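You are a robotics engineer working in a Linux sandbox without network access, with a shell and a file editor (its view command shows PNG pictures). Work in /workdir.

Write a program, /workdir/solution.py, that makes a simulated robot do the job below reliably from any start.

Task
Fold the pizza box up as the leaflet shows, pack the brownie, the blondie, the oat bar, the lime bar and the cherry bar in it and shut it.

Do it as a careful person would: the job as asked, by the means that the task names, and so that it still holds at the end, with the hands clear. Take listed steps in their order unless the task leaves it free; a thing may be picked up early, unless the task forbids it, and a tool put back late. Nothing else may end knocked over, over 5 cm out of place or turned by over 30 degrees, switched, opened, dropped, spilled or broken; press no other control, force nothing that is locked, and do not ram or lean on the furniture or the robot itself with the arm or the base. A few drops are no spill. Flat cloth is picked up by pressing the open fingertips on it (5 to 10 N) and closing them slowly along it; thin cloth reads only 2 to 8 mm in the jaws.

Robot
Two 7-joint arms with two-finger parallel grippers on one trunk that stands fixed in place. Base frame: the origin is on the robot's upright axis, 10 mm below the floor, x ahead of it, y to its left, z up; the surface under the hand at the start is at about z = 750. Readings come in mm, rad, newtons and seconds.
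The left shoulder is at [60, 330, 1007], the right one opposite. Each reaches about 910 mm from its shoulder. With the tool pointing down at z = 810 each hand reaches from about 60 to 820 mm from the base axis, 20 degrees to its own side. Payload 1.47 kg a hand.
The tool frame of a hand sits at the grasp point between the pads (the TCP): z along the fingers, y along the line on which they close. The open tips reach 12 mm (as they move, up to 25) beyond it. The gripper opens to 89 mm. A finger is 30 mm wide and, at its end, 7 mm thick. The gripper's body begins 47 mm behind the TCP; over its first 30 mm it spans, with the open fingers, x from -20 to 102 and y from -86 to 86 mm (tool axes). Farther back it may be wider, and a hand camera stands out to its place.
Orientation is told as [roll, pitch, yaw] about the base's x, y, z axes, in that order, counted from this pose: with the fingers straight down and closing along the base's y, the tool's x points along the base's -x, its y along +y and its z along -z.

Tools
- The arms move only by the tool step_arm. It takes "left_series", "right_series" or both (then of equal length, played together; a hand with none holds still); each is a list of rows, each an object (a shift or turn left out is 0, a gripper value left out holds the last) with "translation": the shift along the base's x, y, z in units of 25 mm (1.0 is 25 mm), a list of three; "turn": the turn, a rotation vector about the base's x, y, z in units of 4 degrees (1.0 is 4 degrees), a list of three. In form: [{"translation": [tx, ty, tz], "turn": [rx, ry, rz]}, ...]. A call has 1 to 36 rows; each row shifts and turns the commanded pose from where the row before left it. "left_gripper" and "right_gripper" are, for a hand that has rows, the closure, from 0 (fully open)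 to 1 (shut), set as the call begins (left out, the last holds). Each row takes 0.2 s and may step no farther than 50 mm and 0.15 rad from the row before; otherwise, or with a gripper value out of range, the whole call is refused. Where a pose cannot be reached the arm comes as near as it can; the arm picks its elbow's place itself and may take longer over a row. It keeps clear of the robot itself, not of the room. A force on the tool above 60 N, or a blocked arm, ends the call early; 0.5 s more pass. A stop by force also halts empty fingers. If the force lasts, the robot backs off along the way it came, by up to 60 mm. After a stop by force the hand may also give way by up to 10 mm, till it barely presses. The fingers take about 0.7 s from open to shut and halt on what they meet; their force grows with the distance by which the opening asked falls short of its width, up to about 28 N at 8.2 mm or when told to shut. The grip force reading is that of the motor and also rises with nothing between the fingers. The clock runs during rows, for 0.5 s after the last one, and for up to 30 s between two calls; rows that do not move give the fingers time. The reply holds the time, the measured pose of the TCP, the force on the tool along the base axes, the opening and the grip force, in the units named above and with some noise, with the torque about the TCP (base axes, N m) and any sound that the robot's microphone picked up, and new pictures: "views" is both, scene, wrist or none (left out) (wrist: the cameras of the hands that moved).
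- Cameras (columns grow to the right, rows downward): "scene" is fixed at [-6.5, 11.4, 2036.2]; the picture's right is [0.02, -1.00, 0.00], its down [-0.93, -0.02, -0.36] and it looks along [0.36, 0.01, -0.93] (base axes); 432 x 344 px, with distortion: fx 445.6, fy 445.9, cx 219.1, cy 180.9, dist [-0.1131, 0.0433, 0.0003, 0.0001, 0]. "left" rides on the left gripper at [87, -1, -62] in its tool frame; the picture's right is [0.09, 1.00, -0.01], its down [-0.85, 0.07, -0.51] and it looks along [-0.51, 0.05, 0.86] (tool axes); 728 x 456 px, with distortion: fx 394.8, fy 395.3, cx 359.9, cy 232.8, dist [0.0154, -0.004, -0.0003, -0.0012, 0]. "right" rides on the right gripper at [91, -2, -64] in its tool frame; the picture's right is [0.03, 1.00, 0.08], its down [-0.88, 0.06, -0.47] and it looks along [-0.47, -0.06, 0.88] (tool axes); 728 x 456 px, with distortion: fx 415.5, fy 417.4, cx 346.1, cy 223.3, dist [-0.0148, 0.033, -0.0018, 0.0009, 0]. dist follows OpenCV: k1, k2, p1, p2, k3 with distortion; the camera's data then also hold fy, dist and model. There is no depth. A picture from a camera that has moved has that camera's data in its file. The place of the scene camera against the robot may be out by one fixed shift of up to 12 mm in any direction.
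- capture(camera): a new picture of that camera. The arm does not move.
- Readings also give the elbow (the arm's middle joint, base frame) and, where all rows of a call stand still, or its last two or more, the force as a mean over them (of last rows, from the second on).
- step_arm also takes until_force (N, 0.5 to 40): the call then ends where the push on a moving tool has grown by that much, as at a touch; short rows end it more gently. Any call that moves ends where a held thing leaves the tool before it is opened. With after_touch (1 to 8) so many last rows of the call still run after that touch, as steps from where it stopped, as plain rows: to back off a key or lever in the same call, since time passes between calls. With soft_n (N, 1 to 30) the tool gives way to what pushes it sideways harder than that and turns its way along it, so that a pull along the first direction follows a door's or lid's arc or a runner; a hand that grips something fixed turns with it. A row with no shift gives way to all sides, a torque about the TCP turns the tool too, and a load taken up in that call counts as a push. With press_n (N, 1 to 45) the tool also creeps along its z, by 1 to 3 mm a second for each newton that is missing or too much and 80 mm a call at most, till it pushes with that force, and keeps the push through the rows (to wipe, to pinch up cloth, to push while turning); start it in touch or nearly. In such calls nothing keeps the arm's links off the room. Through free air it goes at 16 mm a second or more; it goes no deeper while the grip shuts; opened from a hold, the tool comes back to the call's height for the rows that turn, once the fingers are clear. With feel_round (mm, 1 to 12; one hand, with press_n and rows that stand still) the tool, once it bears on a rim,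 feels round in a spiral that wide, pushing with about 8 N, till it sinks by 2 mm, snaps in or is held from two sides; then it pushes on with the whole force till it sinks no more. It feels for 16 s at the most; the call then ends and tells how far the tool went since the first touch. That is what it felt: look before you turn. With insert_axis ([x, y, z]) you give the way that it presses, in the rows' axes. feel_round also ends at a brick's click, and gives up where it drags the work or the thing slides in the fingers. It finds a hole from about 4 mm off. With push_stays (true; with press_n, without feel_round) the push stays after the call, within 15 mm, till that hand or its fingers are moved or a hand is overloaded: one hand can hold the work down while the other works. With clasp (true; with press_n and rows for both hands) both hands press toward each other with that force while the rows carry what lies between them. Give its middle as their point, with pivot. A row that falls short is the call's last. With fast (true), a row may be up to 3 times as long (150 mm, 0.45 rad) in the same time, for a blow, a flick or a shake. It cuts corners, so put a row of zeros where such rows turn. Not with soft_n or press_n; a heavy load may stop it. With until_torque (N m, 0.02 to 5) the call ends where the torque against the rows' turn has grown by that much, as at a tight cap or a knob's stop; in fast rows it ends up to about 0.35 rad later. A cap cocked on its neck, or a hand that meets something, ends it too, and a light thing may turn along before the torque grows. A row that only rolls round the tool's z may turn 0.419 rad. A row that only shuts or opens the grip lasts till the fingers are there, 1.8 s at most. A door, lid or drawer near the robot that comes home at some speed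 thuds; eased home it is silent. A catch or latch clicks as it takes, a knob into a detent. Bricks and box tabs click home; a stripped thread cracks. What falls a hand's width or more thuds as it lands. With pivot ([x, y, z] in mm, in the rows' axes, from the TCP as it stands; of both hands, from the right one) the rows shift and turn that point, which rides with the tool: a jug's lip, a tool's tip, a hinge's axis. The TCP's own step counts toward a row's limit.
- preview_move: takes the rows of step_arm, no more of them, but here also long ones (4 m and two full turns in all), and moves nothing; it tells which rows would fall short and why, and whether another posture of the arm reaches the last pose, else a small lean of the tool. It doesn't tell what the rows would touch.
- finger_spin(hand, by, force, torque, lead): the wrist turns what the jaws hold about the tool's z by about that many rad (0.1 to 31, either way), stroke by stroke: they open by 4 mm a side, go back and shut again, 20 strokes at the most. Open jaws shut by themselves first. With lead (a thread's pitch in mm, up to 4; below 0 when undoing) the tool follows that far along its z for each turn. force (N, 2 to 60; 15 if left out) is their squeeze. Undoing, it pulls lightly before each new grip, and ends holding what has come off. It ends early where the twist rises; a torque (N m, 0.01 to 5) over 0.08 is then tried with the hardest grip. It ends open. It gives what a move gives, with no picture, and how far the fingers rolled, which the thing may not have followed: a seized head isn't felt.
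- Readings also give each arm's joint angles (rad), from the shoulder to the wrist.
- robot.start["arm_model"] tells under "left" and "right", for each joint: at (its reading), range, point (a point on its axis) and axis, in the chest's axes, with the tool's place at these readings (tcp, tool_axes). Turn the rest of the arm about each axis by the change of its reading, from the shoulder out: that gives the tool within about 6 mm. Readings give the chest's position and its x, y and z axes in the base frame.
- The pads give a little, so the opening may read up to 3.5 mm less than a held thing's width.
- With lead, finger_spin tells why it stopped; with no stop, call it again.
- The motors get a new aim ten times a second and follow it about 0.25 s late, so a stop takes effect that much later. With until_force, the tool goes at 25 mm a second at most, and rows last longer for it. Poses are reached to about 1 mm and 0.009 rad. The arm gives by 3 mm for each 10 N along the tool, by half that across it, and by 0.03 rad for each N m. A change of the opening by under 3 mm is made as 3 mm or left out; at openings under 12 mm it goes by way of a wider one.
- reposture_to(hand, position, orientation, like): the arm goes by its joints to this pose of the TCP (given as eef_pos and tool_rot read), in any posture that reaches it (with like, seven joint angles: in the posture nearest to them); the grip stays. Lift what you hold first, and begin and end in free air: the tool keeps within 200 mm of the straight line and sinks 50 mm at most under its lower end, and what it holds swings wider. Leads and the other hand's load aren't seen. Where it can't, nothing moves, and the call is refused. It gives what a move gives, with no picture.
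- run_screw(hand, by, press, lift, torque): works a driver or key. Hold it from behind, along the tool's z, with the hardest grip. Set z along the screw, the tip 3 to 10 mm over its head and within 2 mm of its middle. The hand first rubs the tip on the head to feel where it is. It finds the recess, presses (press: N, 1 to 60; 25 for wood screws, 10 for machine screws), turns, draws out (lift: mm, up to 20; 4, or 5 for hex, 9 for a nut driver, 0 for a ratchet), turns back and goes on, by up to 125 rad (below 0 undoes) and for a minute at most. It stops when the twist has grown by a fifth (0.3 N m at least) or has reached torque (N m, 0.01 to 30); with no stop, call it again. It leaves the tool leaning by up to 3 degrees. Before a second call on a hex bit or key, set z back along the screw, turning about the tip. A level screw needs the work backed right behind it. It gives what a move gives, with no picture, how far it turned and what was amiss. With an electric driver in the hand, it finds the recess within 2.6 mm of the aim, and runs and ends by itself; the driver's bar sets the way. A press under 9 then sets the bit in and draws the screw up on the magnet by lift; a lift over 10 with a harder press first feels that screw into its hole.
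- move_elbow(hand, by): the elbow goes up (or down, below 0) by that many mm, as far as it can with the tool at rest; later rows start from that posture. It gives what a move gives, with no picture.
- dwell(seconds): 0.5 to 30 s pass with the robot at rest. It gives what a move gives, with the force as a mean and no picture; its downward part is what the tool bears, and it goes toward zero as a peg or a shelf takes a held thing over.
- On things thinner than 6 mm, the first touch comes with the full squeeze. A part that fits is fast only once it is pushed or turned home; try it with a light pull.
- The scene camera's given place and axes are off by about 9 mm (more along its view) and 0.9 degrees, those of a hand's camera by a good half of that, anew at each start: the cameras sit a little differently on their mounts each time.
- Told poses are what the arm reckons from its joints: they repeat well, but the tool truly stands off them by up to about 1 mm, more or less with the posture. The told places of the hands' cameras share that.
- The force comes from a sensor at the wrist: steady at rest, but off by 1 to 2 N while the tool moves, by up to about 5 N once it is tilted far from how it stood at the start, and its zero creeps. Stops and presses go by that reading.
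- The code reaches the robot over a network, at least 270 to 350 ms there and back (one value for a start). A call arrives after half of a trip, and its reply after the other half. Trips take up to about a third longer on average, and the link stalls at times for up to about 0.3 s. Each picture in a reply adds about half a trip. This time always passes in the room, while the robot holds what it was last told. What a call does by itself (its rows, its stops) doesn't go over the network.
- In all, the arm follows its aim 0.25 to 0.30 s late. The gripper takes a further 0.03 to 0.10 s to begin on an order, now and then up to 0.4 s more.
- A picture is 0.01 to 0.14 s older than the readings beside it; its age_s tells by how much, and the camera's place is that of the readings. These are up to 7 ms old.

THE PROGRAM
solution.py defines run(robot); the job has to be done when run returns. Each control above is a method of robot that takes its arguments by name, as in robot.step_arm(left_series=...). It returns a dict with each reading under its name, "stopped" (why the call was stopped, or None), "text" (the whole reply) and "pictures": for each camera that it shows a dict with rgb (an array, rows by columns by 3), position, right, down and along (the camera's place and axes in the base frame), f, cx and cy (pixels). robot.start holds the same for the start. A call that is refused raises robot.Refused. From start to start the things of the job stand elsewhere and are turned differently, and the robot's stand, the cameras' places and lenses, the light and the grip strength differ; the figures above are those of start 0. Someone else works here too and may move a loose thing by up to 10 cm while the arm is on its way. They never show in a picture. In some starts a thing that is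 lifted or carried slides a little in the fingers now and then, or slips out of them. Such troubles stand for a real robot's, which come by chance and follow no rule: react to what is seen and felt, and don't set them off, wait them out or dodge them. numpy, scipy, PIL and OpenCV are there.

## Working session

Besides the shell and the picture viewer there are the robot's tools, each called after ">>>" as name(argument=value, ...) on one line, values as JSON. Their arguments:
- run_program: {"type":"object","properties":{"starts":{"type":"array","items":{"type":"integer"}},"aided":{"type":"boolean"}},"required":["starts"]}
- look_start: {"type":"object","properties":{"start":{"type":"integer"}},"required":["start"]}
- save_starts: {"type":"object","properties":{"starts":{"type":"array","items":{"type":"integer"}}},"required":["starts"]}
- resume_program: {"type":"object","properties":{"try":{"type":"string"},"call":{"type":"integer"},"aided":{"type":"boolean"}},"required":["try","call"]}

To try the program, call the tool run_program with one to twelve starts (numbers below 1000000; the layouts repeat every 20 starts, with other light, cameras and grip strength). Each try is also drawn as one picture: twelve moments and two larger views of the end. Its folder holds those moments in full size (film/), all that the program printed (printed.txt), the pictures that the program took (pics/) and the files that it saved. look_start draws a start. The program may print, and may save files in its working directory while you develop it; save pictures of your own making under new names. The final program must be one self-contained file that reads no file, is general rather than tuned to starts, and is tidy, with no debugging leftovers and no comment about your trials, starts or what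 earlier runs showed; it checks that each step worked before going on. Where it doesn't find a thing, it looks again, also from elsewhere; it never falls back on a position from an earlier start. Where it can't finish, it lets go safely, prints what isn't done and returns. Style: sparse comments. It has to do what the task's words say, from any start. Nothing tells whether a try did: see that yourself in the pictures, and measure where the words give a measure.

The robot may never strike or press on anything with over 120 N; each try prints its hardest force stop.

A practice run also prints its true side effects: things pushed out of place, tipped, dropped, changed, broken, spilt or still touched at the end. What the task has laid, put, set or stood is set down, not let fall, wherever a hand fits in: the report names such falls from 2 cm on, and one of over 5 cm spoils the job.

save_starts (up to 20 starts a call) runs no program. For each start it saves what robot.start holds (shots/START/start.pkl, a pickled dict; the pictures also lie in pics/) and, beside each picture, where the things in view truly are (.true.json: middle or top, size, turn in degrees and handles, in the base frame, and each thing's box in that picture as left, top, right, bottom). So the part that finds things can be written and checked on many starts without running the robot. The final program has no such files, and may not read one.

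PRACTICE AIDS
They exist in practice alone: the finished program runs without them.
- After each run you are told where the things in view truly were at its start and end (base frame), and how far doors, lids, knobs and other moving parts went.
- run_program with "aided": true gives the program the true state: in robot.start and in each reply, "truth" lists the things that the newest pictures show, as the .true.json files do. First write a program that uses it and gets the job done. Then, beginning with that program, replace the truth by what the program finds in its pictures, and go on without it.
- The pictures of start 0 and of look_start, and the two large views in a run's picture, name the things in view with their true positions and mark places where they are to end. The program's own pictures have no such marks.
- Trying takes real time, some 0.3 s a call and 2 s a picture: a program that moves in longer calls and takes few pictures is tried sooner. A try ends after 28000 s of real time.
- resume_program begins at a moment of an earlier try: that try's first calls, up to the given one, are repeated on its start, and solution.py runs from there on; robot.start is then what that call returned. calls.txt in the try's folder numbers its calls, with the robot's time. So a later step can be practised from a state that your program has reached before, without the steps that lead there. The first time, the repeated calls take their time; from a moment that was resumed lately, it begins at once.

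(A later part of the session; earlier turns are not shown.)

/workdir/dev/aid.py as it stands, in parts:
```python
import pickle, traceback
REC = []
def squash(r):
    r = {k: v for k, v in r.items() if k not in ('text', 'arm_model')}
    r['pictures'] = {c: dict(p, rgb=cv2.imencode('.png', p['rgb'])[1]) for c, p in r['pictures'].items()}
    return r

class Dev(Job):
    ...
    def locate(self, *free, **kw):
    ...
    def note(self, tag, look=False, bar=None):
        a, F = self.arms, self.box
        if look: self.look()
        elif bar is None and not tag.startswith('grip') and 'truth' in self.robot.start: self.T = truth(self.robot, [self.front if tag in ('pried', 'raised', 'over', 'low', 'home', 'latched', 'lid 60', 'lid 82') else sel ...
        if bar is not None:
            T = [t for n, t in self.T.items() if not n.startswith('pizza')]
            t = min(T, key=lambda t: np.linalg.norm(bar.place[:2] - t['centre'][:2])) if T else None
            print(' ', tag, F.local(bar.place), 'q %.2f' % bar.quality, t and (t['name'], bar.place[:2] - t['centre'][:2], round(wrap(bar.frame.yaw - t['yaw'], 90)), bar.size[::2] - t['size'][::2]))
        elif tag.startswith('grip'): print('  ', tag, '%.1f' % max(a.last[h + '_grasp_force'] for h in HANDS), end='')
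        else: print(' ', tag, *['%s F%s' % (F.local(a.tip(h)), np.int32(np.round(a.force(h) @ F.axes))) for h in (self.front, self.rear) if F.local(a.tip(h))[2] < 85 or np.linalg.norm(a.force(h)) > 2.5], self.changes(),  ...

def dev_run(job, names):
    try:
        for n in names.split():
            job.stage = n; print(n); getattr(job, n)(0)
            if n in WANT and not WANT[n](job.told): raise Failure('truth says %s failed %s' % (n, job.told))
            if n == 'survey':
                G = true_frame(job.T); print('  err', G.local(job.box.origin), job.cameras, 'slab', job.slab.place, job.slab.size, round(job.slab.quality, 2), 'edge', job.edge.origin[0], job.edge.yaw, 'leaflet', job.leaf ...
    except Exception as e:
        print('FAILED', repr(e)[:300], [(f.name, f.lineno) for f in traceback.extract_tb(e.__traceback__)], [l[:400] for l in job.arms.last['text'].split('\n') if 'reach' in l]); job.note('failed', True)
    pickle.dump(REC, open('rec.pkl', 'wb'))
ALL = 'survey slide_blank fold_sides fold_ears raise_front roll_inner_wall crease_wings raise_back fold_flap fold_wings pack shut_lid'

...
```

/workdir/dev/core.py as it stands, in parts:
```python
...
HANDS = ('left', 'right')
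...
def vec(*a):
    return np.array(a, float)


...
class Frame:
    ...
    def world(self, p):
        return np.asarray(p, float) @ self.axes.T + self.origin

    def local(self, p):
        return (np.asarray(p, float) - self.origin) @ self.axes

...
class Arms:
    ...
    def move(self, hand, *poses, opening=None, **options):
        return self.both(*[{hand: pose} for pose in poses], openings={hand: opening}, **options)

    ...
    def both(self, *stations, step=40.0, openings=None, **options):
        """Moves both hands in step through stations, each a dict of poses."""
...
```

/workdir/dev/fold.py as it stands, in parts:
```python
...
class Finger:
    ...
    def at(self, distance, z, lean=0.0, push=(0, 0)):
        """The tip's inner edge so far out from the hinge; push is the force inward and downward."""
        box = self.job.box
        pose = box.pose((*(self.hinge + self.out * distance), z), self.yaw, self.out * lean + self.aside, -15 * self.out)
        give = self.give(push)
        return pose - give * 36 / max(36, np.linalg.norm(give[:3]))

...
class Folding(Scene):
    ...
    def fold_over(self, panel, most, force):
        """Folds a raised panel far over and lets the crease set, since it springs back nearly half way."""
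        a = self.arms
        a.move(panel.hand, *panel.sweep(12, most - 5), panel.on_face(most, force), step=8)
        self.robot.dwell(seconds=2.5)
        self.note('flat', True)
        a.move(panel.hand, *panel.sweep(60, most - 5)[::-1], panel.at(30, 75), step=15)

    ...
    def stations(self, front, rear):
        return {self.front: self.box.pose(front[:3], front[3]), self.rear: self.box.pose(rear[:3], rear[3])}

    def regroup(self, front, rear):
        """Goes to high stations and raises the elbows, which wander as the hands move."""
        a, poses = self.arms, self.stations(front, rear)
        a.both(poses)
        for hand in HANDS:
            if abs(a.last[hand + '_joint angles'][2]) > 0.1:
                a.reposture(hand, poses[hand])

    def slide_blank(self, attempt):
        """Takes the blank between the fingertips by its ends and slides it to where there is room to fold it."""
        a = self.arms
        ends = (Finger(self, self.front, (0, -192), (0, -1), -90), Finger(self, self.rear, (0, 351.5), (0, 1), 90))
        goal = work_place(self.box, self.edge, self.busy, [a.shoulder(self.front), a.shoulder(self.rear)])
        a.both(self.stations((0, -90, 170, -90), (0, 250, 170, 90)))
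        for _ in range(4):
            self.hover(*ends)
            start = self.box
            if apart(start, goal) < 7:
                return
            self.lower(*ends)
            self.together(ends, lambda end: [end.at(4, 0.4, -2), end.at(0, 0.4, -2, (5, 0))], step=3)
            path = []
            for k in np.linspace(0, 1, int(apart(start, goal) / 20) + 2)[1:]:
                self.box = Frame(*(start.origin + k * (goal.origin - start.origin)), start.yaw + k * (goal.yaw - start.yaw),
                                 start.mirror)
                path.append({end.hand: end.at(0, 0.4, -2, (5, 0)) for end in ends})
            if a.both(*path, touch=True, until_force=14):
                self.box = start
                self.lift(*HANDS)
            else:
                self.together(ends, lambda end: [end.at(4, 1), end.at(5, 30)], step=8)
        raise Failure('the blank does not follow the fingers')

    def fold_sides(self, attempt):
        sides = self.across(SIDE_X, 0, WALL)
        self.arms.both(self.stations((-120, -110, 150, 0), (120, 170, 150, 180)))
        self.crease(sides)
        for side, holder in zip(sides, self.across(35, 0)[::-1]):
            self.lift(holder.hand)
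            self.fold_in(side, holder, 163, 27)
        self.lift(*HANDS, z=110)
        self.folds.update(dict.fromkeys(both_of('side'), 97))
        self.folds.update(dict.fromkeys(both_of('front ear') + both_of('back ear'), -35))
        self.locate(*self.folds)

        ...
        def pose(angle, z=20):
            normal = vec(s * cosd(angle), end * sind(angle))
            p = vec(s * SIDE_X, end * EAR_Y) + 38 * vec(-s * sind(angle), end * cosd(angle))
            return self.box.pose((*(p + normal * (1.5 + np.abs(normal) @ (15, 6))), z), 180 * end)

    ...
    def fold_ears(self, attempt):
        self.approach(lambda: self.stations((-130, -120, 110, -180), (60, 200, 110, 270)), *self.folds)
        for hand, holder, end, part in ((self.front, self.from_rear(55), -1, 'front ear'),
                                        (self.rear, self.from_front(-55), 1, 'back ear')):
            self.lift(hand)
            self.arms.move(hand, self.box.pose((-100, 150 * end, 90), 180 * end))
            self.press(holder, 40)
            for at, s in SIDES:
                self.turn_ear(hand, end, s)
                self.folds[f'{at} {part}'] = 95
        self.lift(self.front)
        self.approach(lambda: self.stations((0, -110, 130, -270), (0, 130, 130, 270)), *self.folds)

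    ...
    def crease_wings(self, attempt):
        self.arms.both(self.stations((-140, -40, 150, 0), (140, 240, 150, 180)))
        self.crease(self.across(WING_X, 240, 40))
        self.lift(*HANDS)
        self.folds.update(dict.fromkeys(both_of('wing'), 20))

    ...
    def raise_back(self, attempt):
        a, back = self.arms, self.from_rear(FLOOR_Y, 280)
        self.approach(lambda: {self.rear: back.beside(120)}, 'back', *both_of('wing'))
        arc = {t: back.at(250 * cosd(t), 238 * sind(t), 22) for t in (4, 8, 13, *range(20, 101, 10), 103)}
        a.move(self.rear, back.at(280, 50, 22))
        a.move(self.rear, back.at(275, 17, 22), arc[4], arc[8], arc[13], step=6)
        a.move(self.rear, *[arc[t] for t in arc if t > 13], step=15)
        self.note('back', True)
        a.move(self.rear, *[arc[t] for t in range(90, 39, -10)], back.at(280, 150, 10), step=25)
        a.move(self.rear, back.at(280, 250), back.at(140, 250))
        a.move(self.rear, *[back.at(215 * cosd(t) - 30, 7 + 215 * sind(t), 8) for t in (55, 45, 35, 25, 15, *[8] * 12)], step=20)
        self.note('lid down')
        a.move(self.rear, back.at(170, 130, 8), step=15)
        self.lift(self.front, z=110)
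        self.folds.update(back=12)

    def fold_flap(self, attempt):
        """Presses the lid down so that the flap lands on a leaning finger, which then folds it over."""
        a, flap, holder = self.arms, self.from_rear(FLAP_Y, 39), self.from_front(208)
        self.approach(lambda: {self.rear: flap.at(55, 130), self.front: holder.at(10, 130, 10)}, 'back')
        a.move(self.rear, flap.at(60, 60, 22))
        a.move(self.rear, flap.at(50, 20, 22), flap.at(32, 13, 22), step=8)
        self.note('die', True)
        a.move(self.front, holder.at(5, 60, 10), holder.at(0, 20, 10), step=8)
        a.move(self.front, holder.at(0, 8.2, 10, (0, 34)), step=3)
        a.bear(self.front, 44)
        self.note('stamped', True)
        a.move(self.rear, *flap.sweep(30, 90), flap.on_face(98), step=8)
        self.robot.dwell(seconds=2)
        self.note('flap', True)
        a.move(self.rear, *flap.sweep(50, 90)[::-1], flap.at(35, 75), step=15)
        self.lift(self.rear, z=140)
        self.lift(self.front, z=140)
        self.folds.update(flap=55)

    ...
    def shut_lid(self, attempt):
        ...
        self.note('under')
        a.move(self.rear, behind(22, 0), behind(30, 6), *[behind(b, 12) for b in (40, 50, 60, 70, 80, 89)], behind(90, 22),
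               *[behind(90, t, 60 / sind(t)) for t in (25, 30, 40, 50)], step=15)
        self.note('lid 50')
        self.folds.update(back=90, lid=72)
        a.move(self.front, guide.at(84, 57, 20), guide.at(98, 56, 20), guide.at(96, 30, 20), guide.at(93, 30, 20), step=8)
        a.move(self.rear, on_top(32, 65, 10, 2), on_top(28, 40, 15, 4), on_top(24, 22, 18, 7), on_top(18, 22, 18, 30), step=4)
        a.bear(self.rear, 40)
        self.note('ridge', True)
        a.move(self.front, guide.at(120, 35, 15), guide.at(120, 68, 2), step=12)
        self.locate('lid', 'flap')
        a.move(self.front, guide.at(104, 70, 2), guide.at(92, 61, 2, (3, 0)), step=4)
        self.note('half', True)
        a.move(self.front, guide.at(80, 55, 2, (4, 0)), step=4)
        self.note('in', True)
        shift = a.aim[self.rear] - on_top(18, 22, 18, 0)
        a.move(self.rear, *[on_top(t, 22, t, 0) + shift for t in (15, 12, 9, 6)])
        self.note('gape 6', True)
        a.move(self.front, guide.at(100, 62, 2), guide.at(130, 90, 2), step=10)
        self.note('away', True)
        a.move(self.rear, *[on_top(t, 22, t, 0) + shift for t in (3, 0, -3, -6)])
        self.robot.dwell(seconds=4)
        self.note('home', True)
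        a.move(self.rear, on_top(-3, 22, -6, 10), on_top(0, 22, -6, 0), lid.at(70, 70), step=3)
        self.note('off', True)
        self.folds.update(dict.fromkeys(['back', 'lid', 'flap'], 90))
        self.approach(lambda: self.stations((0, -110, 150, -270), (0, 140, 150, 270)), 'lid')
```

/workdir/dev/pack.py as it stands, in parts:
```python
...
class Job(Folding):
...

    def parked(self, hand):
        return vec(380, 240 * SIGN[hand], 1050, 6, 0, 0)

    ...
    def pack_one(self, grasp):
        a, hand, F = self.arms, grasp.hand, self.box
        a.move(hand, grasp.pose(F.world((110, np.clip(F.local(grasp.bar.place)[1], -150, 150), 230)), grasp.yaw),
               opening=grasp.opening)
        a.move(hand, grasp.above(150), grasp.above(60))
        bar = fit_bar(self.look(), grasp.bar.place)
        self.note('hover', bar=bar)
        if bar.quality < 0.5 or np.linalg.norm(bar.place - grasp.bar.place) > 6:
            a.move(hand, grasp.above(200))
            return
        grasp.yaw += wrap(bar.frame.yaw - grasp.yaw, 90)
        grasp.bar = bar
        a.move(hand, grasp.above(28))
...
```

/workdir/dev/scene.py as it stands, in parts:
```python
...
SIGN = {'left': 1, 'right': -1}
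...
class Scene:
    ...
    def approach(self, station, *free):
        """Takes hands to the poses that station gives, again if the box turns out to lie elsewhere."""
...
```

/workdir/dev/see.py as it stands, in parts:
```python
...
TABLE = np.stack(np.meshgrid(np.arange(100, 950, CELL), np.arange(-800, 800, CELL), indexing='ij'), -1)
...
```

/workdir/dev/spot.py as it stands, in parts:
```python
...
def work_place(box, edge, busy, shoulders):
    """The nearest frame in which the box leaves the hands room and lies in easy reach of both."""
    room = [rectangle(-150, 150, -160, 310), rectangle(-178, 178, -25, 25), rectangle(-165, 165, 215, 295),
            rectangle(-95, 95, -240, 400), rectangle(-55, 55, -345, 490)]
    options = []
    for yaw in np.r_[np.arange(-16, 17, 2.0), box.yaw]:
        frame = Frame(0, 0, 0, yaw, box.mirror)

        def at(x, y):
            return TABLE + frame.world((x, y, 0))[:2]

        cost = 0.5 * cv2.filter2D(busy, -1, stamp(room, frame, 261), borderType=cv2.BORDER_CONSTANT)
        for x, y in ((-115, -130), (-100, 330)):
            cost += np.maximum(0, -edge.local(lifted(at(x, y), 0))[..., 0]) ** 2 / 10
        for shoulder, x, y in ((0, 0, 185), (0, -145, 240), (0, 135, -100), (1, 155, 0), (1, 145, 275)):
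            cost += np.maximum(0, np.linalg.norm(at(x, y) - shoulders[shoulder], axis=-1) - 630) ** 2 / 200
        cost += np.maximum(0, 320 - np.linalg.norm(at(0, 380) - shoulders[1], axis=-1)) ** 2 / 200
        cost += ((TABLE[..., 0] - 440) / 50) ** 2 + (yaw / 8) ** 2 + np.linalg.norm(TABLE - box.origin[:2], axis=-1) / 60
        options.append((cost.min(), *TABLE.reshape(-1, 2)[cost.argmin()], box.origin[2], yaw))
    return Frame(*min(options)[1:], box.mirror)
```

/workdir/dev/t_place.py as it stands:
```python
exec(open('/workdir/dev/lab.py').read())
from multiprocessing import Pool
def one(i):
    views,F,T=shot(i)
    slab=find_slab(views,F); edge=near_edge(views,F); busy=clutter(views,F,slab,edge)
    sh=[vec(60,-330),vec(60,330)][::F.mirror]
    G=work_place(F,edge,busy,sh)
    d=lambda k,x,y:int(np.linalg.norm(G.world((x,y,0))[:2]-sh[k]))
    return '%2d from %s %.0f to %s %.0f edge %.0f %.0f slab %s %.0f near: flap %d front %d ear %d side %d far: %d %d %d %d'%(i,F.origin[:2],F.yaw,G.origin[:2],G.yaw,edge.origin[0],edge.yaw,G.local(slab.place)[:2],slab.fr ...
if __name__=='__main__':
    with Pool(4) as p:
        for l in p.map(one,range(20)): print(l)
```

View /workdir/v/a.png

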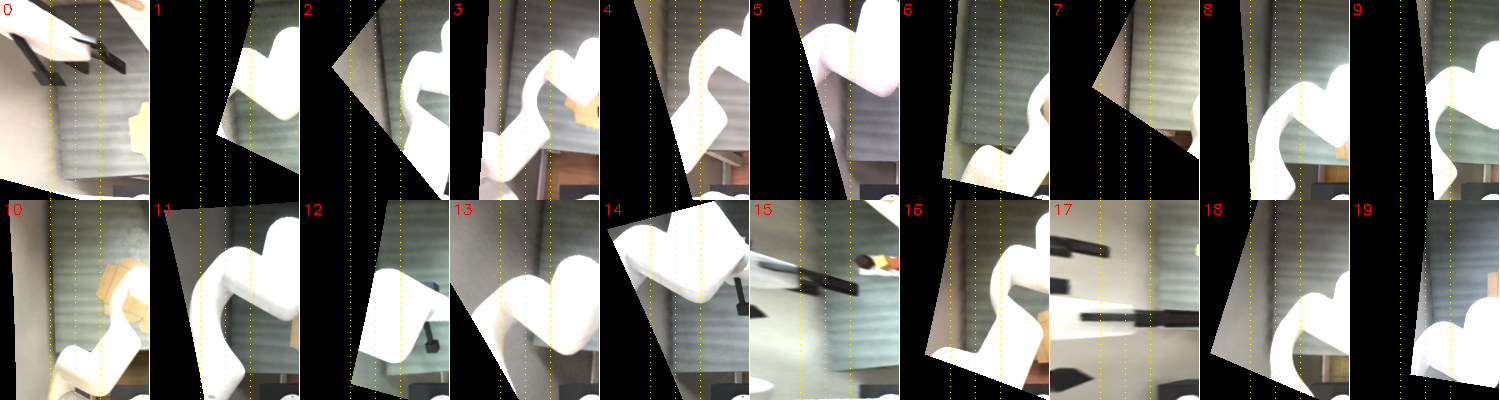

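```bash
cd /workdir
python3 - <<'EOF'
import re
def sub(path, pairs):
    s=open(path).read()
    for a,b in pairs:
        assert s.count(a)==1,(a,s.count(a))
        s=s.replace(a,b)
    open(path,'w').write(s)
open('/workdir/dev/ed.py','w').write('''def sub(name, *pairs):
    path = '/workdir/dev/%s.py' % name
    s = open(path).read()
    for a, b in pairs:
        assert s.count(a) == 1, (a, s.count(a))
        s = s.replace(a, b)
    open(path, 'w').write(s)
def between(name, a, b, new):
    path = '/workdir/dev/%s.py' % name
    s = open(path).read()
    i = s.index(a); j = s.index(b, i) if b else len(s)
    open(path, 'w').write(s[:i] + new + s[j:])
''')
exec(open('/workdir/dev/ed.py').read())
sub('fold',
 ("a.both(self.stations((0, -90, 170, -90), (0, 250, 170, 90)))","self.regroup((0, -90, 170, -90), (0, 250, 170, 90))"),
 ("self.arms.both(self.stations((-120, -110, 150, 0), (120, 170, 150, 180)))","self.regroup((-120, -110, 150, 0), (120, 170, 150, 180))"),
 ("        self.approach(lambda: self.stations((-130, -120, 110, -180), (60, 200, 110, 270)), *self.folds)",
  "        self.regroup((-130, -120, 130, -180), (60, 200, 130, 270))\n        self.locate(*self.folds)"),
 ("        self.approach(lambda: self.stations((0, -110, 130, -270), (0, 130, 130, 270)), *self.folds)",
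  "        self.regroup((0, -110, 130, -270), (0, 130, 130, 270))\n        self.locate(*self.folds)"),
 ("self.arms.both(self.stations((-140, -40, 150, 0), (140, 240, 150, 180)))","self.regroup((-140, 40, 150, 0), (140, 280, 150, 180))"),
 ("        self.robot.dwell(seconds=2.5)\n        self.note('flat', True)","        self.robot.dwell(seconds=3.5)\n        self.note('flat')"),
 ("self.note('back', True)","self.note('back')"),("self.note('die', True)","self.note('die')"),("self.note('stamped', True)","self.note('stamped')"),
 ("self.note('flap', True)","self.note('flap')"),("        self.note('before', True)\n",""),("self.note('half', True)","self.note('half')"),
 ("self.note('in', True)","self.note('in')"),("self.note('gape 6', True)","self.note('gape 6')"),("self.note('away', True)","self.note('away')"),
 ("self.note('home', True)","self.note('home')"),("self.note('off', True)","self.note('off')"),("self.note('ridge', True)","self.note('ridge')"))
sub('pack',
 ("""        a.move(hand, grasp.pose(F.world((110, np.clip(F.local(grasp.bar.place)[1], -150, 150), 230)), grasp.yaw),
               opening=grasp.opening)
""","""        idle = HANDS[hand == 'left']
        a.move(idle, self.parked(idle, 390 if idle == 'right' else 340))
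        a.move(hand, grasp.pose(F.world((110, np.clip(F.local(grasp.bar.place)[1], -150, 150), 230)), grasp.yaw),
               opening=grasp.opening)
"""),
 ("""    def parked(self, hand):
        return vec(380, 240 * SIGN[hand], 1050, 6, 0, 0)""","""    def parked(self, hand, aside=240):
        return vec(380, aside * SIGN[hand], 1050, 6, 0, 0)"""))
sub('spot',("        cost += ((TABLE[..., 0] - 440)","        cost += np.maximum(0, np.abs(at(0, 550)[..., 1]) - 510) ** 2 / 100\n        cost += ((TABLE[..., 0] - 440)"))
sub('aid',("REC = []\n","""REC = []
say = print
LOG = open('log.txt', 'w')
def print(*a, **k): say(*a, **k, file=LOG, flush=True)
"""),
 ("'latched', 'lid 60', 'lid 82')","'latched', 'half', 'in', 'gape 6', 'away')"),
 ("        print('FAILED', repr(e)[:300]","        say('FAILED in', job.stage, repr(e)[:200]); print('FAILED', repr(e)[:300]"),
 ("crease_wings raise_back","crease_wings crease_back raise_back"))
EOF
python3 dev/t_place.py | cut -c1-50,80-150
cat <<'EOF' | dev/mka.sh
def run(robot):
    dev_run(Dev(robot), ALL)
EOF
```

```text
 0 from [399.  26.] 6 to [380.  24.] 0 edge 223 4  flap 328 front 348 ear 304 side 390 far: 626 619 565 466
 1 from [ 460.  -170.8] 29 to [372. -12.] 0 edge 2ar: flap 314 front 328 ear 272 side 354 far: 591 582 578 461
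 2 from [468.5 -78. ] 34 to [444. -12.] 4 edge 319: flap 359 front 412 ear 328 side 383 far: 624 590 632 512
 3 from [453.3  86.3] -15 to [380.  40.] -2 edge 2near: flap 345 front 348 ear 318 side 410 far: 643 641 559 474
 4 from [ 467.1 -138.9] 6 to [420. -44.] 2 edge 29r: flap 346 front 374 ear 288 side 347 far: 588 560 633 504
 5 from [408.3 -57.7] 2 to [396. -56.] 0 edge 251 : flap 336 front 341 ear 261 side 328 far: 568 548 624 493
 6 from [460.1 -26.9] -0 to [436. -12.] 0 edge 279: flap 377 front 389 ear 319 side 387 far: 628 603 631 525
 7 from [ 508.  -131.1] 8 to [472.   0.] 0 edge 35ar: flap 415 front 427 ear 355 side 418 far: 659 629 656 559
 8 from [389.1  18.4] 9 to [388.  20.] -2 edge 219r: flap 348 front 347 ear 307 side 395 far: 630 624 576 484
 9 from [ 427.2 -192.1] 19 to [372. -92.] -2 edge near: flap 327 front 305 ear 220 side 289 far: 529 513 632 490
10 from [452.1 169. ] -22 to [428.   8.] 4 edge 31: flap 346 front 402 ear 327 side 390 far: 631 603 608 494
11 from [351.  -14.7] -5 to [360.  -4.] -2 edge 19ar: flap 316 front 312 ear 271 side 361 far: 595 593 567 459
12 from [391.7 -58.5] -3 to [380.  40.] 4 edge 239: flap 346 front 314 ear 258 side 343 far: 579 572 608 495
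13 from [379.9 -63.2] -5 to [408. -36.] 0 edge 271r: flap 348 front 356 ear 282 side 351 far: 592 571 622 501
14 from [406.8 -77.5] -2 to [396. -28.] 4 edge 219 flap 310 front 361 ear 279 side 343 far: 584 559 601 467
15 from [ 476.1 -203.1] 11 to [408. -68.] 4 edge 2ar: flap 322 front 366 ear 267 side 317 far: 558 525 634 486
16 from [427.7  35.3] 19 to [416.   8.] 0 edge 259r: flap 360 front 376 ear 317 side 393 far: 632 615 603 503
17 from [ 600.1 -281.1] 10 to [492. -60.] 4 edge 3ear: flap 405 front 450 ear 345 side 379 far: 618 567 698 567
18 from [443.6   9.2] 3 to [436.   0.] 2 edge 271  flap 366 front 400 ear 327 side 392 far: 633 607 622 513
19 from [533.   -0.6] -1 to [468.  -4.] 6 edge 355lap 370 front 444 ear 353 side 400 far: 641 599 645 525
Traceback (most recent call last):
  File "<stdin>", line 22, in <module>
  File "<string>", line 5, in sub
AssertionError: ("        self.note('before', True)\n", 0)
```

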